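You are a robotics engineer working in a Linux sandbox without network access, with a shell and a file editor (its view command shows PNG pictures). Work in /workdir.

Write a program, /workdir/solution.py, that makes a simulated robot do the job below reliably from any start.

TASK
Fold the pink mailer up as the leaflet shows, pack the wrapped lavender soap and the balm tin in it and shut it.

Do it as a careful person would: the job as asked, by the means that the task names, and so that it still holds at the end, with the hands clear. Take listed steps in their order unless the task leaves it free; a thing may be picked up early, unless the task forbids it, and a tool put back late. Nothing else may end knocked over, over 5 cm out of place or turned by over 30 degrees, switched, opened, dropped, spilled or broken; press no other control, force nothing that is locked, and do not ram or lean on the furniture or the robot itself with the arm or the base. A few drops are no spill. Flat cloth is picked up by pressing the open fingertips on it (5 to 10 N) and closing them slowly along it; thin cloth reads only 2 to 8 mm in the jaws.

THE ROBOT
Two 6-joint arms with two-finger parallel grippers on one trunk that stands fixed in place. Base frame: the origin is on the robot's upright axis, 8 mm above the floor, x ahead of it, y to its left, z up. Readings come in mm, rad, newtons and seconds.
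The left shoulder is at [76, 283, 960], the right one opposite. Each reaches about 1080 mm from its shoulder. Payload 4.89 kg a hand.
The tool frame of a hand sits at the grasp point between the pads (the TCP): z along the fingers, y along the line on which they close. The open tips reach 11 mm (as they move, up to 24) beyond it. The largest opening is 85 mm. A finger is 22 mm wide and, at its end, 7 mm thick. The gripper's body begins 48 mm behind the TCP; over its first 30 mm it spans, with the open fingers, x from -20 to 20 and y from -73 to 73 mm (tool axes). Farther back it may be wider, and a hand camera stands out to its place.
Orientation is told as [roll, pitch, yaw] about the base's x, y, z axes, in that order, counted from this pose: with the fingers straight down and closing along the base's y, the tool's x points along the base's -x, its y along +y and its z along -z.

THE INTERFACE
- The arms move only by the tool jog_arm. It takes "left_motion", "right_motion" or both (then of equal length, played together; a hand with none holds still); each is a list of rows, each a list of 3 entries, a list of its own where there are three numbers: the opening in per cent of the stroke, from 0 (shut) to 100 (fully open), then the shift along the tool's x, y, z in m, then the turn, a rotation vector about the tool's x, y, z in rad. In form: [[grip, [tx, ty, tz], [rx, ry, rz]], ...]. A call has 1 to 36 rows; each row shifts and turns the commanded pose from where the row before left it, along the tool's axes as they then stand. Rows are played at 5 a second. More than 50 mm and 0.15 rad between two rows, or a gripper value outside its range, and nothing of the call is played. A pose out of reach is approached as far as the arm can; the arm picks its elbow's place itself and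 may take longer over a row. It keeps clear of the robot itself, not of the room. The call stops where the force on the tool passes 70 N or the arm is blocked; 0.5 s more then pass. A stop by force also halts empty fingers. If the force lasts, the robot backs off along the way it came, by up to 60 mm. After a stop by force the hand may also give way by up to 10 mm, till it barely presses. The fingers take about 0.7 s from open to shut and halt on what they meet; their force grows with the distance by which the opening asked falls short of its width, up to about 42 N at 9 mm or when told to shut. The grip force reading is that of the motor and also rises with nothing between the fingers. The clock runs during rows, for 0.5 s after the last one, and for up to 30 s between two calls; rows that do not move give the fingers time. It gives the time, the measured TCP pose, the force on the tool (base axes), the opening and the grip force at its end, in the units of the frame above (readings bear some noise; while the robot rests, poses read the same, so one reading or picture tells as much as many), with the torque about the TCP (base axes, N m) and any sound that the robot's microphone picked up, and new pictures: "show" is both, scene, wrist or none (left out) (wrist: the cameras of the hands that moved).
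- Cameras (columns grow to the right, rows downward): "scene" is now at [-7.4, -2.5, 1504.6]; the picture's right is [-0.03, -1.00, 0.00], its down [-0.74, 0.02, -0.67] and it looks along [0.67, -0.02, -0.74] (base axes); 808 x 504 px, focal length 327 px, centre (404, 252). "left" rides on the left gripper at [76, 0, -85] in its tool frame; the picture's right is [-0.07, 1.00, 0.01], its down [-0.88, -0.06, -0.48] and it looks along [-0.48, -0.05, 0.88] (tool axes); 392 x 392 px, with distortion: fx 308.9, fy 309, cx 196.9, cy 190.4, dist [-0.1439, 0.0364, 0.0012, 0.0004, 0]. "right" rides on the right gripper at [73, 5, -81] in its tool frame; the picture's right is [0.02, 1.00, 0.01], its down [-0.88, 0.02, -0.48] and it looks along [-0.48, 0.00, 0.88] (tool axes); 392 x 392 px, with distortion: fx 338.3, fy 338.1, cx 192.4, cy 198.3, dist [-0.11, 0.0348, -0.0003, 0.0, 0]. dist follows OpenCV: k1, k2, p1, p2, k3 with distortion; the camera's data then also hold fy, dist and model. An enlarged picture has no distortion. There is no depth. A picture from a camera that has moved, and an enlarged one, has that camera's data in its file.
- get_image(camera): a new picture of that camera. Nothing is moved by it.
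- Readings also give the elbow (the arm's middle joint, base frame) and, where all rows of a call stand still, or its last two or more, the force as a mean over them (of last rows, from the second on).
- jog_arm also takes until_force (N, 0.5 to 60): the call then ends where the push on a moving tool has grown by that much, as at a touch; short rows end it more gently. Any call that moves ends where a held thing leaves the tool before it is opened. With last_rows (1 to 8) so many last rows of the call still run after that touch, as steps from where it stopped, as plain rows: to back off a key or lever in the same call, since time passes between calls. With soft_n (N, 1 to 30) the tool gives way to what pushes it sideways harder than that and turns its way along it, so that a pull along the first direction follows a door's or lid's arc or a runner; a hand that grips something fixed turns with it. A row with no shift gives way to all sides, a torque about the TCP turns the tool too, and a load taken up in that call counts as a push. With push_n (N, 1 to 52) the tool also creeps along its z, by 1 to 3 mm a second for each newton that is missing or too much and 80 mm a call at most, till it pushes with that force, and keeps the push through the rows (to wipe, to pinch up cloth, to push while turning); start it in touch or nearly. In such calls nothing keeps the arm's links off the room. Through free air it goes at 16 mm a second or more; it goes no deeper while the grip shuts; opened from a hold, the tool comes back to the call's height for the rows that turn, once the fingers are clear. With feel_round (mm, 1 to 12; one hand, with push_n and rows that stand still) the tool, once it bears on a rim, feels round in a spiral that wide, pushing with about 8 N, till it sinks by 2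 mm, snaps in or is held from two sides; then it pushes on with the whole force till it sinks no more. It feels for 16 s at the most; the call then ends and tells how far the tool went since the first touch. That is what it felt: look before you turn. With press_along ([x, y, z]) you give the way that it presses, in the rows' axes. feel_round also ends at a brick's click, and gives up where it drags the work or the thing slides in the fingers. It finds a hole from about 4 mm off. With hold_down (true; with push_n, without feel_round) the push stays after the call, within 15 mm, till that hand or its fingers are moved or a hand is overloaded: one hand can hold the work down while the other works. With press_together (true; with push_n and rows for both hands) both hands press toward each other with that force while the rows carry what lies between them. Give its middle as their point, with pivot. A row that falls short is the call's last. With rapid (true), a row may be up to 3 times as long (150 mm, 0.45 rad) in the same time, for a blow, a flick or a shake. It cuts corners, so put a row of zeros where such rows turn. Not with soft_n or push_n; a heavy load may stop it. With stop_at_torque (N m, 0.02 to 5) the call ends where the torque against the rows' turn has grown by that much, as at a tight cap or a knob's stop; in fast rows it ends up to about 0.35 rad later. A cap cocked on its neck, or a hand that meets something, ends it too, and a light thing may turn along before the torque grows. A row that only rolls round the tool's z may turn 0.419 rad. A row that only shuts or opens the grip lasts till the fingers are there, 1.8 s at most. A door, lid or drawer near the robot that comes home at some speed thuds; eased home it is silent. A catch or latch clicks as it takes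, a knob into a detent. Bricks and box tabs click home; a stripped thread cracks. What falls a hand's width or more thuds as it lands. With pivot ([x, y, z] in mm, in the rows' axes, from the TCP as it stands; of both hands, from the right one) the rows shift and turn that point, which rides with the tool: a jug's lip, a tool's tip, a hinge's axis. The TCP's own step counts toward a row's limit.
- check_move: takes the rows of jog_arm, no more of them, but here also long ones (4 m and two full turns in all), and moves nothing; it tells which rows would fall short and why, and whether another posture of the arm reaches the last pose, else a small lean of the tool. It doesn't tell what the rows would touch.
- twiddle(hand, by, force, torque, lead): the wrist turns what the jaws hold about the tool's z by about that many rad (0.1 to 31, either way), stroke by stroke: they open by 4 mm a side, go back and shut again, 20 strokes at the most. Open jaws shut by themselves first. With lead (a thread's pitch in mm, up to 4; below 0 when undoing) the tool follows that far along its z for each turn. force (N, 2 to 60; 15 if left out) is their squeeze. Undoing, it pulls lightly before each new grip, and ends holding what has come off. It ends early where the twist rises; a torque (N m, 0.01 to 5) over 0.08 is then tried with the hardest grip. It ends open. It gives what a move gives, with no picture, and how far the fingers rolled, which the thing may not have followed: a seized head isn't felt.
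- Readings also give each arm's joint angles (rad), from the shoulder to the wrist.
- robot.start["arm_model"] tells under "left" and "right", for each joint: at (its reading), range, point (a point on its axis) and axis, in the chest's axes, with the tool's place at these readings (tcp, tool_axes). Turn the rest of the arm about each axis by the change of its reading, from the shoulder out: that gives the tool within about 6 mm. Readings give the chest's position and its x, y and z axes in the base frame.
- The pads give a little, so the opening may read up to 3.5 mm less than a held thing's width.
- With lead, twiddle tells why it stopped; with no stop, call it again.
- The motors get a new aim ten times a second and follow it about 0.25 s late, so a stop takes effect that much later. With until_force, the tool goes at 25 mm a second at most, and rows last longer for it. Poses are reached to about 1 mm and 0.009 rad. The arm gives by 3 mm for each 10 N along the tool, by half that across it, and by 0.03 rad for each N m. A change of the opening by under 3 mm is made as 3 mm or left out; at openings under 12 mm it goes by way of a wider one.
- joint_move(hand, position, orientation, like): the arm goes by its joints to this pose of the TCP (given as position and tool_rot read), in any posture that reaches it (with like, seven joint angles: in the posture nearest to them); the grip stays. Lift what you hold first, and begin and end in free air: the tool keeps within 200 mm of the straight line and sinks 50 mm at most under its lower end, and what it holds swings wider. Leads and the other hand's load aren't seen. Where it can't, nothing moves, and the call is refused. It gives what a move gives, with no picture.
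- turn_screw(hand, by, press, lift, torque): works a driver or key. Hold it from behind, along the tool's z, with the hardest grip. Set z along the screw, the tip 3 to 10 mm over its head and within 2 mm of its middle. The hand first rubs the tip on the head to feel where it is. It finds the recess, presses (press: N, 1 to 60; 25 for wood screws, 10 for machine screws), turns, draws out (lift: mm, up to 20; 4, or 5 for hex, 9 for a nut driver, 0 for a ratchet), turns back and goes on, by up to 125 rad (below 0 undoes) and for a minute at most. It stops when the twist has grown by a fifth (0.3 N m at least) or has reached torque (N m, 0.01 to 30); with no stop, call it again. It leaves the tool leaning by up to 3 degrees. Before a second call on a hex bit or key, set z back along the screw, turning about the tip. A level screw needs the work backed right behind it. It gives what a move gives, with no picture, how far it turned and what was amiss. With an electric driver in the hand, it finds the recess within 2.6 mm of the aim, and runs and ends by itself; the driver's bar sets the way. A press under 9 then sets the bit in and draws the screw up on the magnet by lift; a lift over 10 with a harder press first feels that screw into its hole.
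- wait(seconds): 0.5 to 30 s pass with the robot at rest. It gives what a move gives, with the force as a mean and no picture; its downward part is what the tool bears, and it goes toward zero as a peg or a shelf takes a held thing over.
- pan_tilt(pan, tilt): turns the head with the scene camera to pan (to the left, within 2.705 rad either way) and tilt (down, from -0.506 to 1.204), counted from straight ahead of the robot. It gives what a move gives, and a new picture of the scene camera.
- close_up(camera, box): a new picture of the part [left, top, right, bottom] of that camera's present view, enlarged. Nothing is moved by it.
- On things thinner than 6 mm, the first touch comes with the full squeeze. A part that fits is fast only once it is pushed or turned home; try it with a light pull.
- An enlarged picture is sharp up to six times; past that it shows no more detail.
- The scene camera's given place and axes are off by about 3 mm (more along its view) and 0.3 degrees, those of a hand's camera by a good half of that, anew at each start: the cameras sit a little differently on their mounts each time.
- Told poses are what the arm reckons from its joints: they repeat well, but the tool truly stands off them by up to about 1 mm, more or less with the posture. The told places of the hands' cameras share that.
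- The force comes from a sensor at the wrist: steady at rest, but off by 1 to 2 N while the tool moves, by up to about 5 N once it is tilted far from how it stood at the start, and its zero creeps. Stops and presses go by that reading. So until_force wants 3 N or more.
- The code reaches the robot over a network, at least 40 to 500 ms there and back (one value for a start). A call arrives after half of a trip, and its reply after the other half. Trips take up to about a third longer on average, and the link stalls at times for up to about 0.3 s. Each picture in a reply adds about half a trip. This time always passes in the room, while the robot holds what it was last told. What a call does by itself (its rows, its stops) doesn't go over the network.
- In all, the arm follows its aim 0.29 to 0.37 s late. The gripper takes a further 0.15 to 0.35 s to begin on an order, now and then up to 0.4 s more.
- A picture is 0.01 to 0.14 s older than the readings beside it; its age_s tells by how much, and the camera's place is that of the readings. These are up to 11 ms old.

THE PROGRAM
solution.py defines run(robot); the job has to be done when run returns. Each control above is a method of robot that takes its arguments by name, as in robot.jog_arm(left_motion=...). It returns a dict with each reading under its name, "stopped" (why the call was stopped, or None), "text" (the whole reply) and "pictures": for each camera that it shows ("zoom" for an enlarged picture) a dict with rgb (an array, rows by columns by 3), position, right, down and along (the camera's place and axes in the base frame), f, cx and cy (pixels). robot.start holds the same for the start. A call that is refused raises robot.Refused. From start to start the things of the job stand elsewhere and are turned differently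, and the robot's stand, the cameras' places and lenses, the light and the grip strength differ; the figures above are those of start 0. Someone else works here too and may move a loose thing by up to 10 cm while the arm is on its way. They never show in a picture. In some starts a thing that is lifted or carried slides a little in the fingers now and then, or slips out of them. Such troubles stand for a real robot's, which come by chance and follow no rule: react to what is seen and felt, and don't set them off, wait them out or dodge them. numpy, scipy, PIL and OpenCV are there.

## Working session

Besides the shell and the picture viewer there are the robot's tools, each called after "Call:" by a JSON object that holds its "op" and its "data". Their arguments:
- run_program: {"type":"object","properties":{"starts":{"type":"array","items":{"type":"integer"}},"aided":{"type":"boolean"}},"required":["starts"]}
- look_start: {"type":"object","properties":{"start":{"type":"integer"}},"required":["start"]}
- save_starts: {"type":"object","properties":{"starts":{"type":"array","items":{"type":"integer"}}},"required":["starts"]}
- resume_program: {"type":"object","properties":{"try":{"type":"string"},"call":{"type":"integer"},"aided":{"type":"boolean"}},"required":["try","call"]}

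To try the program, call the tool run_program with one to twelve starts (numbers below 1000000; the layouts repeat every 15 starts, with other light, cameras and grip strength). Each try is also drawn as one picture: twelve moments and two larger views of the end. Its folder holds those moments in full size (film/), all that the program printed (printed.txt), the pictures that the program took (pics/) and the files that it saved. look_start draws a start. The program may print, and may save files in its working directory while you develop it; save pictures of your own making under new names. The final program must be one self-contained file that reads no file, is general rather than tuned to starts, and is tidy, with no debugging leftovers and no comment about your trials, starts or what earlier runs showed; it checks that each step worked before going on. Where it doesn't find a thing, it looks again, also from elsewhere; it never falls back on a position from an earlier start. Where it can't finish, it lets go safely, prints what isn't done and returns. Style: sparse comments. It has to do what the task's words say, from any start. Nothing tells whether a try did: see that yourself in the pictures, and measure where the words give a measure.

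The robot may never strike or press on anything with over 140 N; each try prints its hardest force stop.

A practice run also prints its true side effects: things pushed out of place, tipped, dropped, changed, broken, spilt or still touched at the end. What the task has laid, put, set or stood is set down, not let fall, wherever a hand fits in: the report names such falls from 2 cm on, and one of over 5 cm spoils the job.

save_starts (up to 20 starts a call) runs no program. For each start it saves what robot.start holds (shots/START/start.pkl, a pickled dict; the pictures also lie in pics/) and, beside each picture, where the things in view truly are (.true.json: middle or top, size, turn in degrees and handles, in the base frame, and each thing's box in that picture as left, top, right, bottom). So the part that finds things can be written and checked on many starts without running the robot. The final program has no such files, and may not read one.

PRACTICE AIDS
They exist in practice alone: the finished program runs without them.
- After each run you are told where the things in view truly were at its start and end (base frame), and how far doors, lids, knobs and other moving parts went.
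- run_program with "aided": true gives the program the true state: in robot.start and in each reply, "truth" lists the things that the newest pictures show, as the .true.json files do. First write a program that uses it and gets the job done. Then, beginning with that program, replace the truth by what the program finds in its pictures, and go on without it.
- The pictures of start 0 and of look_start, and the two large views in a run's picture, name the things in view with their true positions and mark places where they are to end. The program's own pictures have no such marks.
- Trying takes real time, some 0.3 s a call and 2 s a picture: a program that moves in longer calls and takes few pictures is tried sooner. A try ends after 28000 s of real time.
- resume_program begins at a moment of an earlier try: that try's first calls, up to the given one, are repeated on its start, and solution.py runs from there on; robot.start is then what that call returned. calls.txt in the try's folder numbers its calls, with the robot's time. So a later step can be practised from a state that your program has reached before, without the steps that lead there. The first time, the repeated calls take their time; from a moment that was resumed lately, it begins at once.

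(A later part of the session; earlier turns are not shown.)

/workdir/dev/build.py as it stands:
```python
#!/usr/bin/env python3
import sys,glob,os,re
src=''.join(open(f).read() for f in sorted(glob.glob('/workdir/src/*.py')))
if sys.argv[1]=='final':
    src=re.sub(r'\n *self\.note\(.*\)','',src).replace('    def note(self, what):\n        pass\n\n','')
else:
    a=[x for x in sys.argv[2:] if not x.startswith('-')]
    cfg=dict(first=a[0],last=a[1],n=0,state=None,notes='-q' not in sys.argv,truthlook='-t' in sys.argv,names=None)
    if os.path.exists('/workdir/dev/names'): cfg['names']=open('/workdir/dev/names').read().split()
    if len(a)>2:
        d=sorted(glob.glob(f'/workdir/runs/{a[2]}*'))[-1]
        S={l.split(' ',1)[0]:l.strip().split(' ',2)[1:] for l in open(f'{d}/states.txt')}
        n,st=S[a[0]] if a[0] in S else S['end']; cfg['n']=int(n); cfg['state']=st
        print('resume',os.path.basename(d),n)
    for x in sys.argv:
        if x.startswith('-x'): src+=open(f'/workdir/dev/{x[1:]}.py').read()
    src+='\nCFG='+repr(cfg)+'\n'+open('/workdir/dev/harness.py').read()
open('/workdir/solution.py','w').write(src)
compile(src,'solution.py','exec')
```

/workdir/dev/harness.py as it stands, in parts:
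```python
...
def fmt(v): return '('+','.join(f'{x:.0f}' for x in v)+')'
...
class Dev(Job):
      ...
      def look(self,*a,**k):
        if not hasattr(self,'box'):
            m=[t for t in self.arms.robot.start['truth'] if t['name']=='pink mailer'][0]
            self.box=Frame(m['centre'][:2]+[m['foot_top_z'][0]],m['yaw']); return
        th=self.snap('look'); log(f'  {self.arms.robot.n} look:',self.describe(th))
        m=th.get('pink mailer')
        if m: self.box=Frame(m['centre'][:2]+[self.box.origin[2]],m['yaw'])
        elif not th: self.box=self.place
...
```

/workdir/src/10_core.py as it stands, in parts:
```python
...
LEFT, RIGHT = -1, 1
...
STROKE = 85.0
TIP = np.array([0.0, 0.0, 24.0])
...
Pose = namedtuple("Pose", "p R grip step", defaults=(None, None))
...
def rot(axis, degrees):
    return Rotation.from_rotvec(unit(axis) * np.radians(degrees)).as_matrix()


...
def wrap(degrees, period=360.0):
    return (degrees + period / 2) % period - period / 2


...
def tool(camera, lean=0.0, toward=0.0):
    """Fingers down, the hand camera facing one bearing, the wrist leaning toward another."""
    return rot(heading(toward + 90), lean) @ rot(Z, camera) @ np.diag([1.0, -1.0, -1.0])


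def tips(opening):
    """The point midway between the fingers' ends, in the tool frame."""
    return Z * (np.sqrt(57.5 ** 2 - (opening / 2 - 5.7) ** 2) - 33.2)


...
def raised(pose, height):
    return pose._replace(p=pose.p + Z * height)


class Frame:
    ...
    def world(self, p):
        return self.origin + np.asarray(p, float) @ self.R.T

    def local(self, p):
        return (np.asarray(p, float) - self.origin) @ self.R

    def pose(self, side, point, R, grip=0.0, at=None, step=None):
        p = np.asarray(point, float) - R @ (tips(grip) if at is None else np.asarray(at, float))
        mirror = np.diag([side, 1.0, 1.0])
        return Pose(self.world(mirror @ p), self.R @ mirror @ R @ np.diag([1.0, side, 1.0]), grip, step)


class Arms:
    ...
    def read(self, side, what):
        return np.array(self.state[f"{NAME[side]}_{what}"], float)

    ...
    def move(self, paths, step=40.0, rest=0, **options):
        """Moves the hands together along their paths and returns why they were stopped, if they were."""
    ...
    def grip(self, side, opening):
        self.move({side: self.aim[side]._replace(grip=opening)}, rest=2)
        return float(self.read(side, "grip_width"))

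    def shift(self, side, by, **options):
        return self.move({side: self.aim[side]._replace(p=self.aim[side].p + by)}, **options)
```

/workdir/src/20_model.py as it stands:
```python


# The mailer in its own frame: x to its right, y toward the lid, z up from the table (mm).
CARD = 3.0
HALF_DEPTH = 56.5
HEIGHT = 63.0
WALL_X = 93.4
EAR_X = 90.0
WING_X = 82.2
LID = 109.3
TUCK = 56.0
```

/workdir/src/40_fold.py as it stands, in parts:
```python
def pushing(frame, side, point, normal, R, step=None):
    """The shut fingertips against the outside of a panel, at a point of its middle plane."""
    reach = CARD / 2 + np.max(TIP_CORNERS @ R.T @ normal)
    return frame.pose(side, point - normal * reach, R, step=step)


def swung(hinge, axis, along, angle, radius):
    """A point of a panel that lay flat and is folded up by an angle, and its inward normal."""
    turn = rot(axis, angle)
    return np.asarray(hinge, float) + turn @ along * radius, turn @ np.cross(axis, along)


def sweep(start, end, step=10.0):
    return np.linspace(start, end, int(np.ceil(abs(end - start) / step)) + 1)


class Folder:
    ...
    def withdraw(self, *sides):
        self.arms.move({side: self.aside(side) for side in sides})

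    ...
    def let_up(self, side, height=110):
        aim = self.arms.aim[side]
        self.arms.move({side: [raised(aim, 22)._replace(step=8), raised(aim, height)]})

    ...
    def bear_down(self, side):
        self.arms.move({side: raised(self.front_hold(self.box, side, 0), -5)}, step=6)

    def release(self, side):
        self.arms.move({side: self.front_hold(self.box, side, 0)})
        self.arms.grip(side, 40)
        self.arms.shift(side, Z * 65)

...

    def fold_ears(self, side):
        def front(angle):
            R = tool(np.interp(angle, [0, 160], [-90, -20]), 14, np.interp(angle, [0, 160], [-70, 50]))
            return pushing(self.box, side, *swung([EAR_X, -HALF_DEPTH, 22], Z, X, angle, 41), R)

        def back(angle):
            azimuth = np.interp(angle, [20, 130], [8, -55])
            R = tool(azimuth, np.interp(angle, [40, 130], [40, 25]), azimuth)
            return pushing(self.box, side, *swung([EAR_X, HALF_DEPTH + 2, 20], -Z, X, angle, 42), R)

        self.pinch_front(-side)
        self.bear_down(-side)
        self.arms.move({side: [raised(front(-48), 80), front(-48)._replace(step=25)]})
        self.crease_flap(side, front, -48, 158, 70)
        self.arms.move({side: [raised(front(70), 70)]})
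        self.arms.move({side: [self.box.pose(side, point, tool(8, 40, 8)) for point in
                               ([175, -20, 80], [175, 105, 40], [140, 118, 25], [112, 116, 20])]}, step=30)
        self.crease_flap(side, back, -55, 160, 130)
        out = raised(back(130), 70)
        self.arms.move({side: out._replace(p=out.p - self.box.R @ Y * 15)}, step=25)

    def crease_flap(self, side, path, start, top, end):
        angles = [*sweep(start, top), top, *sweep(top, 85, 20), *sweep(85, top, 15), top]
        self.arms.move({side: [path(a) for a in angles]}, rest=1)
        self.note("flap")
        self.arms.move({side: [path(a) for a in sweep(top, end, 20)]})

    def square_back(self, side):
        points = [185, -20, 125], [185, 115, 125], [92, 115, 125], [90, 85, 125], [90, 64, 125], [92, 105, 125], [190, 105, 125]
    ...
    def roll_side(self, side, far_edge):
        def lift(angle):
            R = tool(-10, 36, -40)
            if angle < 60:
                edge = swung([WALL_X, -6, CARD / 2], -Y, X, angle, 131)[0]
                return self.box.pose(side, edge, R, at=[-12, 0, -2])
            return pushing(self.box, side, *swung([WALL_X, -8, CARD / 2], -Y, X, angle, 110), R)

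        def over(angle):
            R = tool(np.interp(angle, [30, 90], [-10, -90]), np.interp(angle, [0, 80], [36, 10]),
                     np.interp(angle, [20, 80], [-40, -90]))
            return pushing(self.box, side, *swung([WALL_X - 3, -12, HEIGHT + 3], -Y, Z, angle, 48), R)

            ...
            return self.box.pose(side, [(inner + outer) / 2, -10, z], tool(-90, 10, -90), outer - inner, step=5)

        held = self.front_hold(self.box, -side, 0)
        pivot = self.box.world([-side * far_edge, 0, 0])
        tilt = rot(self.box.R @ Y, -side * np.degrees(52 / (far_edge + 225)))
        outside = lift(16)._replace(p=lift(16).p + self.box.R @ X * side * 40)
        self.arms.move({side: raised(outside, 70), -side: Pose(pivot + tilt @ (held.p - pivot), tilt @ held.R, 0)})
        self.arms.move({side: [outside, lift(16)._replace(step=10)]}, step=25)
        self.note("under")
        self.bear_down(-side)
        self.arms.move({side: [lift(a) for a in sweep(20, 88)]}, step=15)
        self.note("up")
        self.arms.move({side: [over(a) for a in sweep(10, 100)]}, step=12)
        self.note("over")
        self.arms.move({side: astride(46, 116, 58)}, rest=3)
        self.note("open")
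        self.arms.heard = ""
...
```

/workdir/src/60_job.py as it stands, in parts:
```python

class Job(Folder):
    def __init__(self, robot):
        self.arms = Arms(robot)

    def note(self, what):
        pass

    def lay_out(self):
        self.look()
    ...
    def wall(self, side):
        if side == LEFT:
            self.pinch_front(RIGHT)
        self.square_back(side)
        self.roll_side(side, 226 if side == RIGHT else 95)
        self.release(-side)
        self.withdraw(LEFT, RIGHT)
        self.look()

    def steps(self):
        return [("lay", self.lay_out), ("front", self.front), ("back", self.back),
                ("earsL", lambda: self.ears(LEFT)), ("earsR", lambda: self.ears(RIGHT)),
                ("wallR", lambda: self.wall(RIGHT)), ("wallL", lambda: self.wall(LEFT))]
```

```bash
cd /workdir && cat dev/harness.py dev/mock.py dev/util.py dev/l dev/sheet.py; tail -30 runs/025_start13/log.txt; cat shots/13/pics/*scene*.true.json | head -c 5000
```

```text
# ---------------- dev harness
import builtins, pickle, base64, time as _time, traceback, re
from PIL import Image
def log(*a):
    with open('log.txt','a') as f: builtins.print(*a,file=f)
def fmt(v): return '('+','.join(f'{x:.0f}' for x in v)+')'
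class Proxy:
    def __init__(s,r,n): s._r=r; s.n=n; s.start=r.start; s.Refused=r.Refused
    def __getattr__(s,name):
        def f(**kw):
            r=getattr(s._r,name)(**kw); s.n+=1
            if name in('jog_arm','wait','joint_move'):
                ex=[l for l in r['text'].split('\n') if not l.startswith(('left_','right_','time','chest','head','left joints allow','right joints allow'))]
                ex=' | '.join(ex).replace('the force on the tool changed by as much as was asked','touch').replace("; the commanded pose now lies on the row's line, as far along as the tool got",'').replace(', approached as far as the arm can','')
                if ex and not re.fullmatch(r'stopped in row \d+ \(\w+ hand\): (touch|the held thing left the tool)',ex): log(f'  #{s.n}',ex[:260])
            return r
        return f
class Dev(Job):
    def snap(self,what,half=78):
        a=self.arms
        if not hasattr(self,'_scene'): self._scene={k:v for k,v in a.robot.get_image(camera='scene')['pictures']['scene'].items() if k!='rgb'}
        p=self._scene; d=self.box.world(getattr(self,"view",[0,30,60]))-p['position']; u=p['cx']+p['f']*(d@p['right'])/(d@p['along']); v=p['cy']+p['f']*(d@p['down'])/(d@p['along'])
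        r=a.robot.close_up(camera='scene',box=[int(u-half),int(v-half*.62),int(u+half),int(v+half*.62)])
        Image.fromarray(r['pictures']['zoom']['rgb']).save(f's{a.robot.n:03d}_{what}.png')
        th={t['name'].replace('pink mailer ',''):t for t in r.get('truth',[])}
        return th
    def describe(self,th):
        m=th.get('pink mailer')
        return (f"m{fmt(self.box.local(m['centre'])-[0,0,1.5])} y{wrap(m['yaw']-self.box.yaw):.0f} t{m['tilt']} " if m else '')+' '.join(f"{''.join(w[0] for w in n.split())}={t['now']:.0f}" for n,t in sorted(th.items()) if abs(t.get('now',0))>2.5)
    def hands(self):
        out=[]
        for s in NAME:
            m=self.arms.measured(s); t=self.box.local(m.p+m.R@tips(m.grip))
            if t[2]<200 or abs(t[0])<200: out.append(f"{NAME[s][0]}{fmt(t)}F{fmt(self.arms.read(s,'contact_force')@self.box.R)}g{m.grip:.1f}")
        return ' '.join(out)
    def note(self,what):
        log(f'  {self.arms.robot.n} {what}:',self.hands(),'|',self.describe(self.snap(what)) if CFG['notes'] else '')
        self.save(self.arms.robot.n)
    def save(job,name):
        st={k:v for k,v in job.__dict__.items() if k not in('arms','eyes','_scene')}; st['aim']=job.arms.aim
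        open('states.txt','a').write(f'{name} {job.arms.robot.n} {enc(st)}\n')
    if CFG.get('truthlook'):
      def look(self,*a,**k):
        if not hasattr(self,'box'):
            m=[t for t in self.arms.robot.start['truth'] if t['name']=='pink mailer'][0]
            self.box=Frame(m['centre'][:2]+[m['foot_top_z'][0]],m['yaw']); return
        th=self.snap('look'); log(f'  {self.arms.robot.n} look:',self.describe(th))
        m=th.get('pink mailer')
        if m: self.box=Frame(m['centre'][:2]+[self.box.origin[2]],m['yaw'])
        elif not th: self.box=self.place
def enc(o):
    if isinstance(o,Frame): return f'Frame({o.origin.tolist()},{o.yaw})'
    if isinstance(o,tuple) and hasattr(o,'_fields'): return f'{type(o).__name__}({",".join(map(enc,o))})'
    if isinstance(o,np.ndarray): return f'np.array({o.tolist()})'
    if isinstance(o,dict): return '{'+','.join(f'{enc(k)}:{enc(v)}' for k,v in o.items())+'}'
    if isinstance(o,list): return '['+','.join(map(enc,o))+']'
    if isinstance(o,tuple): return '('+''.join(enc(x)+',' for x in o)+')'
    return repr(o)
def run(robot):
    t0=_time.time()
    job=Dev(Proxy(robot,CFG['n']))
    if CFG['state']:
        st=eval(CFG['state']); job.arms.aim=st.pop('aim'); job.__dict__.update(st)
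    steps=job.steps(); names=CFG['names'] or [n for n,_ in steps]
    save=job.save
    if CFG['last']=='x': steps=[('x',job.x)]; names=['x']; CFG['first']='x'
    try:
        for i in range(names.index(CFG['first']),names.index(CFG['last'])+1):
            save(names[i]); log(f"== {names[i]} call {job.arms.robot.n} t={job.arms.state.get('time',0):.0f} real={_time.time()-t0:.0f}")
            steps[i][1]()
            job.arms.call('wait',seconds=0.5)
        save(names[i+1] if i+1<len(names) else 'end'); save('end')
    except Exception: log(traceback.format_exc()[-700:])
    log(f"== done t={job.arms.state.get('time',0):.0f} real={_time.time()-t0:.0f}")
"""Kinematic stand-in: tracks IK along the rows, reports joint limits, reach, table and hand-hand clearance."""
import sys,pickle,numpy as np,os,inspect
from scipy.spatial.transform import Rotation as Rot
sys.path.insert(0,'/workdir/dev'); import util
R0=np.diag([-1.,1,-1])
def fk(m,q):
    R=np.eye(3); t=np.array([0,0,960.]); P=[];A=[]
    for i in range(7):
        a=np.array(m['axis'][i]); p=np.array(m['point'][i]); P.append(t+R@p); A.append(R@a)
        Q=Rot.from_rotvec(a*(q[i]-m['at'][i])).as_matrix(); t=t+R@(p-Q@p); R=R@Q
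    return t+R@m['tcp'],R@np.array(m['tool_axes']).T,np.array(P),np.array(A)
def ik(m,q,p,R):
    q=q.copy(); rg=np.array(m['range'])
    for it in range(25):
        t,T,P,A=fk(m,q); e=np.r_[(p-t)/300,Rot.from_matrix(R@T.T).as_rotvec()]
        if np.abs(e).max()<2e-4: break
        J=np.vstack([np.cross(A,t-P).T/300,A.T]); q=np.clip(q+np.clip(np.linalg.solve(J.T@J+1e-4*np.eye(7),J.T@e),-.3,.3),rg[:,0],rg[:,1])
    return q,np.linalg.norm(e)*300,P
def spheres(p,R,g,P):
    tz=np.sqrt(57.5**2-(g/2-5.7)**2)-33.2
    L=[(0,s*(g/2+4),tz-k,9) for s in(-1,1) for k in(9,28)]+[(0,s*(g/2+20),tz-52,13) for s in(-1,1)]+[(0,s*(50+g/9),-63-g/3.5,14) for s in(-1,1)]
    L+=[(0,0,-80,30),(0,0,-120,40),(0,0,-160,40),(0,0,-200,42),(0,0,-245,48),(0,0,-270,42),(-40,0,-102,22),(83,0,-98,21),(60,0,-140,12)]
    L=np.array(L,float); S=np.c_[p+L[:,:3]@R.T,L[:,3]]
    return np.vstack([S,np.r_[P[5],52],np.r_[P[4],52],np.r_[(P[4]+P[5])/2,45],np.r_[P[4]*.75+P[3]*.25,45]])
class Mock:
    class Refused(Exception): pass
    def __init__(s,n):
        s.start=util.start(n); s.start['truth']=list(util.truth(n).values()); s.tz=util.truth(n)['pink mailer']['foot_top_z'][0]
        s.q={h:np.array(s.start[h+'_joint angles']) for h in('left','right')}
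        s.c={h:[np.array(s.start[h+'_position']),Rot.from_euler('xyz',s.start[h+'_tool_rot']).as_matrix()@R0,85.] for h in s.q}
        s.S={h:spheres(*s.c[h],fk(s.start['arm_model'][h],s.q[h])[2]) for h in s.q}; s.t=0; s.obst=[t for t in s.start['truth'] if len(t.get('size',[]))==3 and t['size'][2]>60]; s.seen=set()
    def reply(s):
        r=dict(stopped=None,text='',time=s.t,pictures={k:dict(s.start['pictures']['scene'],rgb=np.zeros((4,4,3),np.uint8)) for k in('scene','zoom')})
        for h,(p,R,g) in s.c.items():
            r.update({h+'_position':p,h+'_tool_rot':Rot.from_matrix(R@R0).as_euler('xyz'),h+'_grip_width':max(g,2.7),h+'_contact_force':[0,0,0],h+'_joint angles':s.q[h],h+'_finger_force':0})
        return r
    def jog_arm(s,**kw):
        rows={h:kw[h+'_motion'] for h in s.q if h+'_motion' in kw}; w={}
        def warn(k,v,mx=True): w[k]=round(float(v if k not in w else max(w[k],v) if mx else min(w[k],v)),2)
        n=len(next(iter(rows.values()))); assert 1<=n<=36; s.t+=n*.2+.8
        for i in range(n):
            for h in rows:
                g,d,r=rows[h][i]; assert np.linalg.norm(d)<=.05 and np.linalg.norm(r)<=.15
                p,R,_=s.c[h]; s.c[h]=[p+R@d*1000,R@Rot.from_rotvec(r).as_matrix(),g*.85]
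                q,e,P=ik(s.start['arm_model'][h],s.q[h],*s.c[h][:2])
                if e>1: warn(h+' SHORT',e)
                if q[3]<.25: warn(h+' elbow',q[3],0)
                if abs(q[6])>2.85: warn(h+' q7',abs(q[6]))
                if abs(np.sin(q[5]))<.35: warn(h+' sing',abs(np.sin(q[5])),0)
                if np.abs(q-s.q[h]).max()>.35: warn(h+' dq',np.abs(q-s.q[h]).max())
                s.q[h]=q; S=s.S[h]=spheres(*s.c[h],P)
                on=S[4:][S[4:,0]+S[4:,3]>getattr(s,'edge',607)]
                if len(on) and (on[:,2]-on[:,3]).min()<s.tz+8: warn(h+' table',(on[:,2]-on[:,3]).min()-s.tz,0)
                for o in s.obst:
                    dd=np.hypot(np.maximum(0,np.linalg.norm(S[:,:2]-o['centre'][:2],axis=1)-o['size'][0]/2),np.maximum(0,S[:,2]-o['foot_top_z'][1]))-S[:,3]
                    if dd.min()<15: warn(h+' '+o['name'],dd.min(),0)
            a,b=s.S['left'],s.S['right']; D=np.linalg.norm(a[:,None,:3]-b[None,:,:3],axis=2)-a[:,3,None]-b[None,:,3]
            if D.min()<22: warn('hands%s'%(tuple(map(int,np.unravel_index(D.argmin(),D.shape))),),D.min(),0)
        if w:
            fr=[f'{f.function}:{f.lineno}' for f in inspect.stack()[3:7] if f.function not in('move','call','f','run','<lambda>')]
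            if (fr[0],tuple(w)) not in s.seen: print(fr[:2],w)
            s.seen.add((fr[0],tuple(w)))
        r=s.reply()
        return r
    def __getattr__(s,n):
        if n in('wait','get_image','close_up','pan_tilt'): return lambda **k:s.reply()
        raise AttributeError(n)
if __name__=='__main__':
    os.makedirs('/tmp/mock',exist_ok=True); os.chdir('/tmp/mock'); os.system('rm -f *')
    g={}; exec(compile(open('/workdir/solution.py').read(),'/workdir/solution.py','exec'),g)
    g['run'](Mock(int(sys.argv[1]))); os.system("grep -v '^  [0-9]' log.txt")
import json,pickle,numpy as np,cv2
from PIL import Image
def truth(s):
    th={}
    for c in ('scene','left','right'):
        for t in json.load(open(f'/workdir/shots/{s}/pics/000_{c}.true.json'))['things']:
            th[t['name']]=t
    return th
def start(s): return pickle.load(open(f'/workdir/shots/{s}/start.pkl','rb'))
def loadpic(p):
    d=json.load(open(p[:-4]+'.json')); d['rgb']=np.array(Image.open(p).convert('RGB')); return d
def project(p,P):
    d=np.asarray(P,float)-np.array(p['position'])
    z=d@np.array(p['along']); x=d@np.array(p['right'])/z; y=d@np.array(p['down'])/z
    if p.get('dist') is not None:
        k1,k2,p1,p2,k3=p['dist']; r=x*x+y*y; g=1+k1*r+k2*r*r+k3*r**3
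        x,y=x*g+2*p1*x*y+p2*(r+2*x*x),y*g+p1*(r+2*y*y)+2*p2*x*y
    return np.stack([p['cx']+p['f']*x,p['cy']+p.get('fy',p['f'])*y],-1)
def sample(p,P):
    uv=project(p,P).astype(np.float32)-0.5
    return cv2.remap(p['rgb'],uv[...,0],uv[...,1],cv2.INTER_LINEAR)
def top(p,z,x0=450,x1=1350,y0=-750,y1=750,res=3):
    X,Y=np.meshgrid(np.arange(x1,x0,-res),np.arange(y1,y0,-res),indexing='ij')
    return sample(p,np.stack([X,Y,X*0+z],-1))
#!/bin/bash
d=$(ls -d /workdir/runs/*|tail -1); echo $d; cat $d/log.txt; python3 /workdir/dev/sheet.py last "$@"
import sys,glob,numpy as np,cv2,os
from PIL import Image
d=sys.argv[1]
if d=='last': d=sorted(glob.glob('/workdir/runs/*'))[-1]
elif not os.path.isdir(d): d=sorted(glob.glob(f'/workdir/runs/{d}*'))[-1]
pat=sys.argv[2] if len(sys.argv)>2 else 's[0-9]*'
fs=sorted(glob.glob(f'{d}/{pat}.png')+glob.glob(f'{d}/{pat}.jpg'))
if len(sys.argv)>3: fs=eval('fs['+sys.argv[3]+']')
cols=1 if len(fs)==1 else 2 if len(fs)<=4 else 3 if len(fs)<=12 else 4
w={1:808,2:640,3:480,4:380}[cols]; h=w*504//808
W=np.zeros((h*-(-len(fs)//cols),w*cols,3),np.uint8)
for i,f in enumerate(fs):
    im=Image.open(f).convert('RGB'); k=min(w/im.width,h/im.height); im=np.array(im.resize((int(im.width*k),int(im.height*k)),Image.LANCZOS))
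    cv2.putText(im,os.path.basename(f)[:-4],(4,16),0,.55,(255,255,0),1)
    W[i//cols*h:i//cols*h+im.shape[0],i%cols*w:i%cols*w+im.shape[1]]=im
Image.fromarray(W).save('/tmp/s.png')
left_contact_force: [0.0, -0.9, -0.5]
left_wrist_torque: [0.11, -0.02, 0.04]
left_grip_width: 39.9
left_finger_force: 0.2
left_joint angles: [-0.232, 0.054, 0.0, 2.009, 2.14, 1.323, -0.738]
left_elbow: [84.0, 418.1, 1383.9]
right_position: [679.0, 9.0, 823.0]
right_tool_rot: [-0.263, -0.079, 1.581]
right_contact_force: [-6.2, -1.2, 30.0]
right_wrist_torque: [-0.28, 0.1, -0.03]
right_grip_width: 0.0
right_finger_force: 28.7
right_joint angles: [0.44, 0.721, 0.0, 1.541, 2.534, 1.609, -1.136]
right_elbow: [311.0, -293.7, 1278.6]
right joints allow a turn about the tool's z of: [4.189, -1.92]
chest position: [-0.6, -0.1, 960.0]
chest axes: [[1.0, 0.0, 0.0008], [0.0, 1.0, 0.0], [-0.0008, 0.0, 1.0]]
head pan, tilt: [0.01, 0.785]
  126 off: r(80,-10,110)F(0,0,-1)g0.0 | m(0,0,-0) y0 t0 bw=88 fw=90 lfe=84 rbe=90 rfe=90 riw=90 row=90 rwt=89
  134 under: l(-218,2,12)F(1,-1,0)g0.0 r(44,-58,47)F(0,1,0)g2.7 | m(1,-1,16) y0 t9 bw=90 fw=90 rbe=90 rfe=90 riw=90 row=90 rwt=89
  137 up: l(-110,-9,112)F(-0,-0,-0)g0.0 r(38,-56,38)F(0,0,9)g2.7 | m(0,0,-0) y0 t0 fw=90 lbe=89 lfe=89 liw=6 low=82 lwt=7 rbe=90 rfe=90 riw=90 row=90 rwt=89
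  139 over: l(-42,-12,64)F(-0,0,2)g0.0 r(38,-56,38)F(2,0,9)g2.7 | m(1,-0,-0) y0 t0 fw=90 lbe=90 lfe=90 liw=11 low=90 lwt=85 rfe=90 riw=90 row=90 rwt=89
  141 open: l(-80,-10,60)F(4,0,4)g71.1 r(38,-56,38)F(-1,1,9)g2.7 | m(0,0,-0) y0 t0 fw=90 lbe=89 lfe=89 liw=22 low=79 lwt=87 rbe=90 rfe=90 riw=90 row=90 rwt=89
  143 in: l(-79,-10,49)F(4,0,3)g62.7 r(37,-56,38)F(-2,1,9)g2.7 | m(-1,0,-0) y0 t0 fw=90 lbe=89 lfe=89 liw=58 low=81 lwt=64 rbe=90 rfe=90 riw=90 row=90 rwt=89
  145 in: l(-78,-10,36)F(1,-1,-0)g40.3 r(37,-56,38)F(-1,1,9)g2.7 | m(0,0,-0) y0 t0 fw=90 lbe=89 lfe=89 liw=60 low=87 lwt=78 rbe=90 rfe=90 riw=90 row=90 rwt=89
  147 in: l(-84,-10,29)F(1,0,1)g23.6 r(37,-56,38)F(-1,0,9)g2.7 | m(0,0,-0) y0 t0 fw=90 lbe=89 lfe=90 liw=64 low=89 lwt=94 rbe=90 rfe=90 riw=90 row=90 rwt=89
  149 in: l(-87,-11,28)F(8,-1,7)g18.6 r(37,-56,37)F(-3,1,9)g2.7 | m(-1,0,-0) y0 t0 fw=90 lbe=89 lfe=89 liw=80 low=89 lwt=86 rbe=90 rfe=90 riw=90 row=90 rwt=89
  151 squeezed: l(-88,-11,29)F(4,-1,9)g16.7 r(37,-56,37)F(-3,1,9)g2.7 | m(-1,0,-0) y0 t0 fw=90 lbe=90 lfe=90 liw=90 low=89 lwt=79 rbe=90 rfe=90 riw=90 row=90 rwt=89
  159 look: m(-0,-1,-0) y0 t0 lbe=90 lfe=90 liw=109 low=90 lwt=69 rbe=90 rfe=90 riw=90 row=90 rwt=89
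== done t=310 real=161
{"time_s": 0.0, "things": [{"name": "pink mailer", "centre": [741.0, 118.0, 735.0], "size": [186.0, 113.0, 3.0], "yaw": -84.0, "tilt": 0, "foot_top_z": [734.0, 737.0], "box": [326, 241, 400, 277]}, {"name": "wrapped lavender soap", "centre": [732.0, -189.0, 743.0], "size": [74.0, 47.0, 19.0], "yaw": 122.0, "tilt": 0, "foot_top_z": [734.0, 753.0], "box": [464, 247, 498, 273]}, {"name": "pink mailer inside", "top": [745.0, 118.0, 737.0], "size": [142.0, 86.0], "yaw": -84.0}, {"name": "balm tin", "centre": [868.0, 316.0, 742.0], "size": [57.0, 57.0, 17.0], "yaw": -11.0, "tilt": 0, "foot_top_z": [734.0, 751.0], "box": [286, 215, 307, 232]}, {"name": "pink mailer left inner wall", "centre": [720.0, 311.0, 735.0], "handles": [[718.0, 334.0, 735.0]], "moves": "turns", "axis": [0.99, 0.11, 0.0], "pivot": [724.0, 280.0, 735.0], "now": 0.0, "shut_open": [90.0, 0.0], "box": [273, 248, 301, 279]}, {"name": "pink mailer left wall top", "centre": [724.0, 277.0, 735.0], "moves": "turns", "axis": [0.99, 0.11, 0.0], "pivot": [724.0, 273.0, 735.0], "now": 0.0, "shut_open": [90.0, 0.0], "box": [298, 247, 304, 278]}, {"name": "pink mailer left front ear", "centre": [643.0, 223.0, 735.0], "handles": [[644.0, 243.0, 735.0]], "moves": "turns", "axis": [0.99, 0.11, 0.0], "pivot": [643.0, 198.0, 735.0], "now": -0.0, "shut_open": [90.0, 0.0], "box": [305, 277, 327, 296]}, {"name": "pink mailer right front ear", "centre": [667.0, -6.0, 735.0], "handles": [[673.0, -24.0, 735.0]], "moves": "turns", "axis": [-0.99, -0.11, 0.0], "pivot": [662.0, 19.0, 735.0], "now": -0.0, "shut_open": [90.0, 0.0], "box": [399, 271, 421, 290]}, {"name": "pink mailer left outer wall", "centre": [728.0, 242.0, 735.0], "moves": "turns", "axis": [0.99, 0.11, 0.0], "pivot": [731.0, 211.0, 735.0], "now":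 -0.0, "shut_open": [90.0, 0.0], "box": [300, 245, 328, 279]}, {"name": "pink mailer right inner wall", "centre": [762.0, -75.0, 735.0], "handles": [[764.0, -98.0, 735.0]], "moves": "turns", "axis": [-0.99, -0.11, 0.0], "pivot": [758.0, -44.0, 735.0], "now": 0.0, "shut_open": [90.0, 0.0], "box": [422, 239, 451, 269]}, {"name": "pink mailer right wall top", "centre": [758.0, -41.0, 735.0], "moves": "turns", "axis": [-0.99, -0.11, 0.0], "pivot": [758.0, -37.0, 735.0], "now": 0.0, "shut_open": [90.0, 0.0], "box": [420, 240, 427, 269]}, {"name": "pink mailer left back ear", "centre": [815.0, 241.0, 735.0], "handles": [[809.0, 260.0, 735.0]], "moves": "turns", "axis": [0.99, 0.11, 0.0], "pivot": [820.0, 217.0, 735.0], "now": 0.0, "shut_open": [90.0, 0.0], "box": [310, 230, 330, 246]}, {"name": "pink mailer right outer wall", "centre": [754.0, -6.0, 735.0], "moves": "turns", "axis": [-0.99, -0.11, 0.0], "pivot": [751.0, 25.0, 735.0], "now": -0.0, "shut_open": [90.0, 0.0], "box": [396, 239, 425, 272]}, {"name": "pink mailer front wall", "centre": [654.0, 109.0, 735.0], "moves": "turns", "axis": [-0.11, 0.99, 0.0], "pivot": [685.0, 112.0, 735.0], "now": 0.0, "shut_open": [90.0, 0.0], "box": [326, 271, 401, 296]}, {"name": "shoe spray can", "centre": [763.0, -377.0, 811.0], "size": [52.0, 52.0, 155.0], "yaw": 122.0, "tilt": 0, "foot_top_z": [734.0, 889.0], "box": [540, 203, 577, 261]}, {"name": "pink mailer left lid wing", "centre": [904.0, 241.0, 735.0], "handles": [[913.0, 265.0, 735.0]], "moves": "turns", "axis": [0.99, 0.11, 0.0], "pivot": [904.0, 218.0, 735.0], "now": 0.0, "shut_open": [90.0, 0.0], "box": [314, 207, 333, 229]}]}
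```

View /workdir/runs/025_start13/s159_look.png

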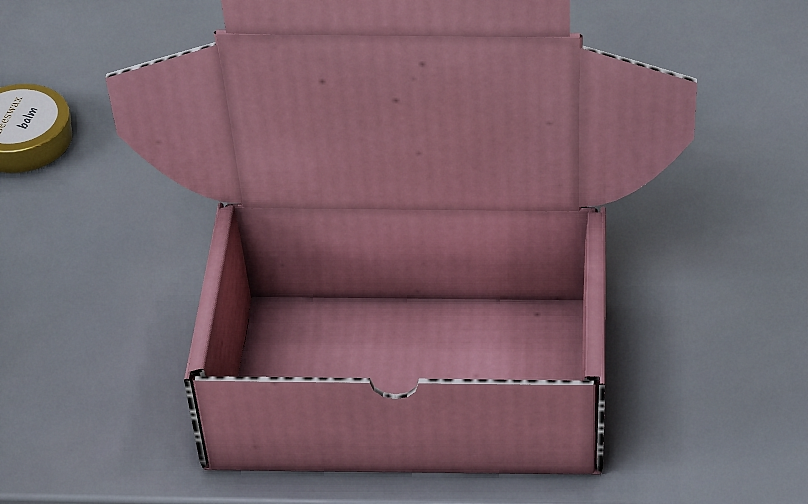

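View /workdir/runs/002_start0/leaf.png

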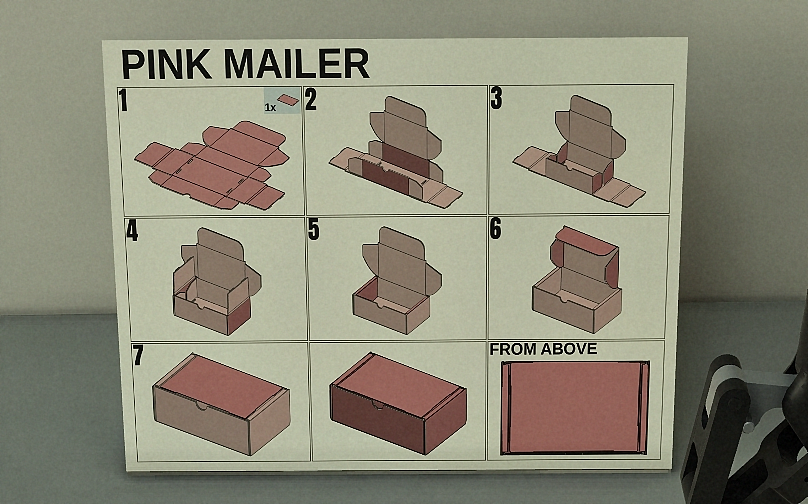

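```bash
cd /workdir
python3 - <<'E'
p='/workdir/src/40_fold.py'
s=open(p).read()
s=s.replace('''        def back(angle):
            azimuth = np.interp(angle, [20, 130], [8, -55])
            R = tool(azimuth, np.interp(angle, [40, 130], [40, 25]), azimuth)
            return pushing(self.box, side, *swung([EAR_X, HALF_DEPTH + 2, 20], -Z, X, angle, 42), R)
''','''        def back(angle):
            return self.rear_flap_path(side, [EAR_X, HALF_DEPTH + 2, 20], angle)
''')
s=s.replace('''    def fold_ears(self, side):''','''    def rear_flap_path(self, side, hinge, angle):
        azimuth = np.interp(angle, [20, 130], [8, -55])
        R = tool(azimuth, np.interp(angle, [40, 130], [40, 25]), azimuth)
        return pushing(self.box, side, *swung(hinge, -Z, X, angle, 42), R)

    def fold_ears(self, side):''')
i=s.index('        self.note("under")')
s=s[:i]+'''        self.bear_down(-side)
        self.arms.move({side: [lift(a) for a in sweep(20, 88)]}, step=15)
        self.arms.move({side: [over(a) for a in sweep(10, 100)]}, step=12)
        self.note("over")
        self.arms.move({side: astride(46, 116, 58)}, rest=3)
        for inner, outer, z in ((50, 112, 46), (58, 98, 35), (72, 96, 30), (84, 96, 30)):
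            self.arms.move({side: astride(inner, outer, z)}, rest=1)
        self.arms.grip(side, 0)
        self.note("squeezed")
        self.arms.grip(side, 70)
        self.arms.shift(side, self.box.R @ [0, -25, 70])

    def seat_tabs(self, side):
        on = self.box.pose(side, [80, -8, HEIGHT + 6], tool(0, 15, -70))
        self.arms.move({side: [raised(on, 30), raised(on, 5), raised(on, -18)._replace(step=5)]})
        self.let_up(side, 60)
'''
open(p,'w').write(s)
E
cat > src/45_close.py <<'E'


class Closer(Folder):
    def hold_wall(self, side):
        """Holds the tray down by the outer edge of a side wall, clear of the lid's way."""
        on = self.box.pose(side, [WALL_X + 5, -18, HEIGHT + 0.6], tool(0, 25, 0), 50)
        self.arms.move({side: [self.box.pose(side, [125, -25, 130], tool(0, 25, 0), 50), raised(on, 6)._replace(step=20),
                               raised(on, -12)._replace(step=5)]})

    def let_wall_go(self, side):
        self.arms.shift(side, Z * 20, step=8)
        self.arms.shift(side, self.box.R @ [side * 40, -10, 60])

    def fold_wing(self, side):
        def path(angle):
            return self.rear_flap_path(side, [WING_X, HALF_DEPTH, 106], angle)

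        self.arms.move({side: [self.box.pose(side, point, tool(8, 40, 8)) for point in
                               ([175, -20, 130], [175, 90, 110], [130, 95, 106])]}, step=30)
        self.crease_flap(side, path, -25, 163, 120)
        self.arms.move({side: [self.box.pose(side, point, tool(-48, 27, -48)) for point in
                               ([80, -15, 115], [120, -50, 160])]}, step=25)

    def fold_tuck(self, side):
        crease = np.array([40, HALF_DEPTH, LID_Z + LID])

        def held(angle, grip, out=18):
            turn = rot(X, angle)
            return self.box.pose(side, crease + turn @ Z * out, turn @ tool(0, 35, 0), grip, at=TIP)

        self.arms.move({side: [self.box.pose(side, [120, -40, 250], tool(0, 35, 0), 50), held(0, 50, 80),
                               held(0, 50)._replace(step=20)]})
        width = self.arms.grip(side, 0)
        self.note("pinched")
        self.arms.move({side: [held(a, 0) for a in sweep(8, 88, 8)]})
        self.note("turned")
        self.arms.move({side: [held(a, 0) for a in sweep(80, 48, 8)]})
        self.arms.grip(side, 40)
        self.arms.move({side: held(48, 40, 80)})
        self.note("free")

    def astride_crease(self, side, lid, tuck, on_lid, on_tuck):
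        """One fingertip on the lid and one on the tuck flap, each that far from the crease between them."""
        crease, lid_normal = swung([30, HALF_DEPTH, LID_Z], X, Z, lid, LID)
        rear = crease - rot(X, lid) @ Z * on_lid - lid_normal * CARD / 2
        front, tuck_normal = swung(crease, X, Z, lid + tuck, on_tuck)
        span = rear - (front - tuck_normal * CARD / 2)
        return self.box.pose(side, rear - span / 2, tool(0, np.degrees(np.arctan2(span[2], span[1])), -90),
                             np.linalg.norm(span))

    def shut_lid(self, side):
        def astride(*shape):
            return self.astride_crease(side, *shape)

        first = astride(-3, 35, 8, 45)
        self.arms.move({side: [first._replace(p=first.p - first.R @ Z * 40), first]})
        self.note("first")
        self.arms.move({side: [astride(0, a, np.interp(a, [50, 110], [8, 25]), np.interp(a, [90, 110], [45, 35])) for a in sweep(50, 110)]})
        self.note("vee")
        self.arms.move({side: [astride(a, 110, 25, 32) for a in sweep(0, 52, 8)]})
        self.note("near")
        self.arms.move({side: [astride(a, 110, 25, 30) for a in sweep(56, 69, 3)]})
        self.note("entered")
        self.arms.move({side: astride(69, 60, 25, 30)}, rest=2)
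        self.note("loose")
        self.arms.heard = ""
        self.arms.move({side: [astride(a, 129 - a, 25, 30) for a in sweep(72, 93, 3)]})
        self.note("home")
        self.let_up(side)
        self.note("off")
E
cat > src/50_pack.py <<'E'


Thing = namedtuple("Thing", "centre yaw length width height")


class Packer(Closer):
    def grasp(self, thing, camera, opening):
        R = tool(camera, 12, camera)
        return Pose(thing.centre + Z * 6 - R @ tips(thing.width), R, opening)

    def pick(self, side, thing):
        camera = 180 + wrap(thing.yaw - 180, 180)
        on = self.grasp(thing, camera, STROKE)
        self.arms.move({side: [raised(on, 210), raised(on, 40), on._replace(step=12)]})
        self.arms.move({side: on._replace(grip=thing.width - 6)}, rest=4)
        self.note("picked")
        self.arms.shift(side, Z * 130, step=25)

    def put_in(self, side, thing, x):
        there = thing._replace(centre=self.box.world([side * x, 5, CARD]))
        on = self.grasp(there, self.box.yaw - 90, self.arms.aim[side].grip)
        before = on._replace(p=on.p + self.box.R @ [side * 150, -70, 130])
        self.arms.move({side: [before, on._replace(p=on.p + self.box.R @ [0, -8, 110]), raised(on, 12)._replace(step=15)]}, step=30)
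        self.arms.move({side: raised(on, -5)}, step=2, until_force=3)
        self.note("set")
        self.arms.grip(side, thing.width + 7)
        self.arms.shift(side, Z * 35, step=15)

    def push_aside(self, side, thing, x):
        def at(x, z):
            return self.box.pose(side, [x, 5, z], tool(-90, 12, -90))

        start = x - thing.width / 2 - 22
        self.arms.grip(side, 0)
        self.arms.move({side: [at(start, 45), at(start, 15), at(70 - thing.width - 7, 15)._replace(step=6),
                               at(start + 10, 20), at(0, 130)]}, step=20)
E
cat >> src/20_model.py <<'E'
LID_Z = 64.9
E
python3 - <<'E'
p='/workdir/src/60_job.py'
s=open(p).read()
s=s.replace('class Job(Folder)','class Job(Packer)')
s=s.replace('''        self.release(-side)
        self.withdraw(LEFT, RIGHT)
        self.look()

    def steps''','''        self.seat_tabs(side)
        self.release(-side)
        self.withdraw(LEFT, RIGHT)
        self.look()

    def pack(self):
        self.seat_tabs(LEFT)
        self.withdraw(LEFT)
        soap, tin = self.find("soap"), self.find("tin")
        side = RIGHT if self.box.local(soap.centre)[0] > 0 else LEFT
        self.pick(side, soap)
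        self.put_in(side, soap, 15)
        self.push_aside(side, soap, 15)
        self.withdraw(side)
        self.pick(-side, tin._replace(yaw=180))
        self.put_in(-side, tin, 17)
        self.arms.shift(-side, Z * 80)
        self.withdraw(-side)
        self.look()

    def wings(self):
        self.hold_wall(RIGHT)
        self.fold_wing(LEFT)
        self.note("wing")
        self.hold_wall(LEFT)
        self.let_wall_go(RIGHT)
        self.fold_wing(RIGHT)
        self.note("wing")

    def shut(self):
        self.shut_lid(RIGHT)
        self.let_wall_go(LEFT)
        self.withdraw(LEFT, RIGHT)
        self.look()

    def steps''')
s=s.replace('''("wallL", lambda: self.wall(LEFT))]''','''("wallL", lambda: self.wall(LEFT)),
                ("pack", self.pack), ("wings", self.wings), ("tuck", lambda: self.fold_tuck(RIGHT)), ("shut", self.shut)]''')
open(p,'w').write(s)
p='/workdir/dev/harness.py'
s=open(p).read()
s=s.replace('''def enc(o):''','''      def find(self,what):
        r=self.arms.robot.get_image(camera='scene')
        t=[t for t in r.get('truth',self.arms.robot.start.get('truth')) if what in t['name'].split()][0]
        return Thing(np.array(t['centre'][:2]+[self.box.origin[2]]),t['yaw'],*t['size'])
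def enc(o):''')
s=s.replace("""if abs(t.get('now',0))>2.5)""","""if abs(t.get('now',0))>2.5 and not (abs(t['now']-90)<2.5 and 'lid' not in n and 'tuck' not in n))+''.join(f" {n[-4:]}{fmt(self.box.local(t['centre']))}{wrap(t['yaw']-self.box.yaw,180):.0f}" for n,t in th.items() if n[-4:] in('soap',' tin') and np.abs(self.box.local(t['centre'])).max()<90)""")
open(p,'w').write(s)
E
python3 dev/build.py dev lay shut -t -q && python3 dev/mock.py 13 && python3 dev/build.py dev pack wings 025 -t
```

```text
== lay call 0 t=0 real=0
== front call 6 t=7 real=0
== back call 17 t=41 real=0
== earsL call 29 t=80 real=0
== earsR call 49 t=126 real=0
== wallR call 64 t=166 real=1
== wallL call 86 t=210 real=1
== pack call 111 t=260 real=1
== wings call 137 t=317 real=1
== tuck call 152 t=359 real=1
== shut call 159 t=371 real=1
== done t=393 real=1
['roll_side:355', 'wall:518'] {'hands(14, 7)': 17.37}
['roll_side:355', 'wall:518'] {'hands(6, 14)': 17.37}
['shut_lid:424', 'shut:549'] {'right SHORT': 803.34, 'right elbow': 0.03, 'right dq': 2.08, 'right table': -144.69}
['shut_lid:426', 'shut:549'] {'right SHORT': 856.99, 'right elbow': 0.03, 'right table': -144.69, 'right dq': 0.59}
['shut_lid:428', 'shut:549'] {'right SHORT': 952.78, 'right elbow': 0.03, 'right dq': 1.51, 'right table': -144.7, 'right shoe spray can': 12.99, 'right sing': 0.24}
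['shut_lid:430', 'shut:549'] {'right SHORT': 846.72, 'right sing': 0.06}
['shut_lid:432', 'shut:549'] {'right SHORT': 847.26, 'right sing': 0.06, 'right dq': 2.8, 'right elbow': 0.04}
['shut_lid:435', 'shut:549'] {'right SHORT': 102.74}
['let_up:211', 'shut_lid:437'] {'right SHORT': 30.25}
['withdraw:201', 'shut:551'] {'right SHORT': 20.05}
resume 025_start13 160
```

```bash
cd /workdir && python3 - <<'E'
p='/workdir/src/45_close.py'
s=open(p).read()
i=s.index('    def astride_crease')
s=s[:i]+'''    def astride_crease(self, side, lid, tuck, wider=0.0):
        """One fingertip on the lid and one on the tuck flap, with the crease between them."""
        lean = np.interp(lid, [25, 55, 72, 90], [0, 20, 20, 5])
        across = rot(X, lean) @ Y
        crease, lid_normal = swung([30, HALF_DEPTH, LID_Z], X, Z, lid, LID)
        point, tuck_normal = swung(crease, X, Z, lid + tuck, 31)
        front = point - tuck_normal * CARD / 2
        span = ((crease - front) @ lid_normal - CARD / 2) / (across @ lid_normal) + wider
        return self.box.pose(side, front + across * span / 2, tool(0, lean, -90), span)

    def on_lid(self, side, lid):
        """The rear fingertip on the lid and the other one clear of the front wall."""
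        point, normal = swung([30, HALF_DEPTH, LID_Z], X, Z, lid, LID - 28)
        R = tool(0, np.interp(lid, [70, 90], [20, 8]), -90)
        return self.box.pose(side, point - normal * CARD / 2, R, 60, at=tips(60) - Y * 30)

    def shut_lid(self, side):
        def astride(*shape):
            return self.astride_crease(side, *shape)

        self.arms.move({side: [raised(astride(0, 35, 25), 45), raised(astride(0, 35, 25), 12)]})
        self.note("first")
        self.arms.move({side: [astride(0, a, np.interp(a, [40, 110], [25, 6])) for a in sweep(40, 110)]})
        self.note("vee")
        self.arms.move({side: [astride(a, 110) for a in sweep(0, 52, 6)]})
        self.note("near")
        self.arms.move({side: [astride(a, 110) for a in sweep(56, 68, 3)]})
        self.note("entered")
        self.arms.move({side: self.on_lid(side, 69)}, step=3, rest=2)
        self.note("loose")
        self.arms.heard = ""
        self.arms.move({side: [self.on_lid(side, a) for a in sweep(72, 93, 3)]})
        self.note("home")
        self.let_up(side)
        self.note("off")
'''
open(p,'w').write(s)
E
python3 dev/build.py dev lay shut -t -q && python3 dev/mock.py 13 | grep -v == ; python3 dev/build.py dev pack shut 025 -t
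```

```text
['roll_side:355', 'wall:524'] {'hands(14, 7)': 17.37}
['roll_side:355', 'wall:524'] {'hands(6, 14)': 17.37}
resume 025_start13 160
```

Call:
{"op": "resume_program", "data": {"try": "025_start13", "call": 160, "aided": true}}

```text
start 13: the program ran to its end; ended at 463 s after 80 calls; force stops 0; side effects: none; picture: runs/026_start13/film.png
truly, at the start (base frame, mm): pink mailer middle [741.0, 118.0, 735.0], turned -84.0 degrees; wrapped lavender soap middle [732.0, -189.0, 743.0], turned 122.0 degrees; pink mailer inside top [745.0, 118.0, 737.0], turned -84.0 degrees; balm tin middle [868.0, 316.0, 742.0], turned -11.0 degrees; pink mailer left inner wall middle [720.0, 311.0, 735.0], turned to 0.0 degrees (shut 90.0, open 0.0); pink mailer left wall top middle [724.0, 277.0, 735.0], turned to 0.0 degrees (shut 90.0, open 0.0); pink mailer left front ear middle [643.0, 223.0, 735.0], turned to -0.0 degrees (shut 90.0, open 0.0); pink mailer right front ear middle [667.0, -6.0, 735.0], turned to -0.0 degrees (shut 90.0, open 0.0); pink mailer left outer wall middle [728.0, 242.0, 735.0], turned to -0.0 degrees (shut 90.0, open 0.0); pink mailer right inner wall middle [762.0, -75.0, 735.0], turned to 0.0 degrees (shut 90.0, open 0.0); pink mailer right wall top middle [758.0, -41.0, 735.0], turned to 0.0 degrees (shut 90.0, open 0.0); pink mailer left back ear middle [815.0, 241.0, 735.0], turned to 0.0 degrees (shut 90.0, open 0.0); pink mailer right outer wall middle [754.0, -6.0, 735.0], turned to -0.0 degrees (shut 90.0, open 0.0); pink mailer front wall middle [654.0, 109.0, 735.0], turned to 0.0 degrees (shut 90.0, open 0.0); shoe spray can middle [763.0, -377.0, 811.0], turned 122.0 degrees; pink mailer left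 lid wing middle [904.0, 241.0, 735.0], turned to 0.0 degrees (shut 90.0, open 0.0)
truly, at the end (base frame, mm): pink mailer middle [738.0, 83.0, 735.0], turned -69.0 degrees; wrapped lavender soap middle [759.0, 52.0, 746.0], turned -154.0 degrees; pink mailer inside top [742.0, 84.0, 737.0], turned -69.0 degrees; balm tin middle [734.0, 103.0, 745.0], turned 14.0 degrees; pink mailer left wall top middle [685.0, 217.0, 776.0], turned to 52.6 degrees (shut 90.0, open 0.0); pink mailer left inner wall middle [696.0, 191.0, 793.0], turned to 64.6 degrees (shut 90.0, open 0.0); pink mailer left lid wing middle [747.0, 175.0, 856.0], turned to 87.9 degrees (shut 90.0, open 0.0); pink mailer left outer wall middle [695.0, 193.0, 754.0], turned to 36.7 degrees (shut 90.0, open 0.0); pink mailer left front ear middle [675.0, 157.0, 766.0], turned to 84.9 degrees (shut 90.0, open 0.0); pink mailer left back ear middle [734.0, 181.0, 766.0], turned to 82.8 degrees (shut 90.0, open 0.0); pink mailer right wall top middle [771.0, -1.0, 798.0], turned to 89.1 degrees (shut 90.0, open 0.0); pink mailer tuck flap middle [792.0, 104.0, 931.0], turned to 37.5 degrees (shut 90.0, open 0.0); pink mailer right lid wing middle [810.0, 17.0, 856.0], turned to 76.0 degrees (shut 90.0, open 0.0); shoe spray can middle [763.0, -377.0, 811.0], turned 122.0 degrees; pink mailer right outer wall middle [772.0, -4.0, 767.0], turned to 89.6 degrees (shut 90.0, open 0.0); pink mailer right inner wall middle [769.0, 2.0, 767.0], turned to 90.2 degrees (shut 90.0, open 0.0)
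truly, parts that move: pink mailer left inner wall turns from 90 (shut) to 0 (open) degrees: 0 at the start, 0 to 109.2 on the way, 64.6 at the end; pink mailer left wall top turns from 90 (shut) to 0 (open) degrees: 0 at the start, 0 to 94 on the way, 52.6 at the end; pink mailer left front ear turns from 90 (shut) to 0 (open) degrees: -0 at the start, -0 to 90 on the way, 84.9 at the end; pink mailer right front ear turns from 90 (shut) to 0 (open) degrees: -0 at the start, -0 to 89.5 on the way, 89.5 at the end; pink mailer left outer wall turns from 90 (shut) to 0 (open) degrees: -0 at the start, -0 to 90.4 on the way, 36.7 at the end; pink mailer right inner wall turns from 90 (shut) to 0 (open) degrees: 0 at the start, 0 to 105.1 on the way, 90.2 at the end; pink mailer right wall top turns from 90 (shut) to 0 (open) degrees: 0 at the start, 0 to 90.2 on the way, 89.1 at the end; pink mailer left back ear turns from 90 (shut) to 0 (open) degrees: 0 at the start, 0 to 90 on the way, 82.8 at the end
```

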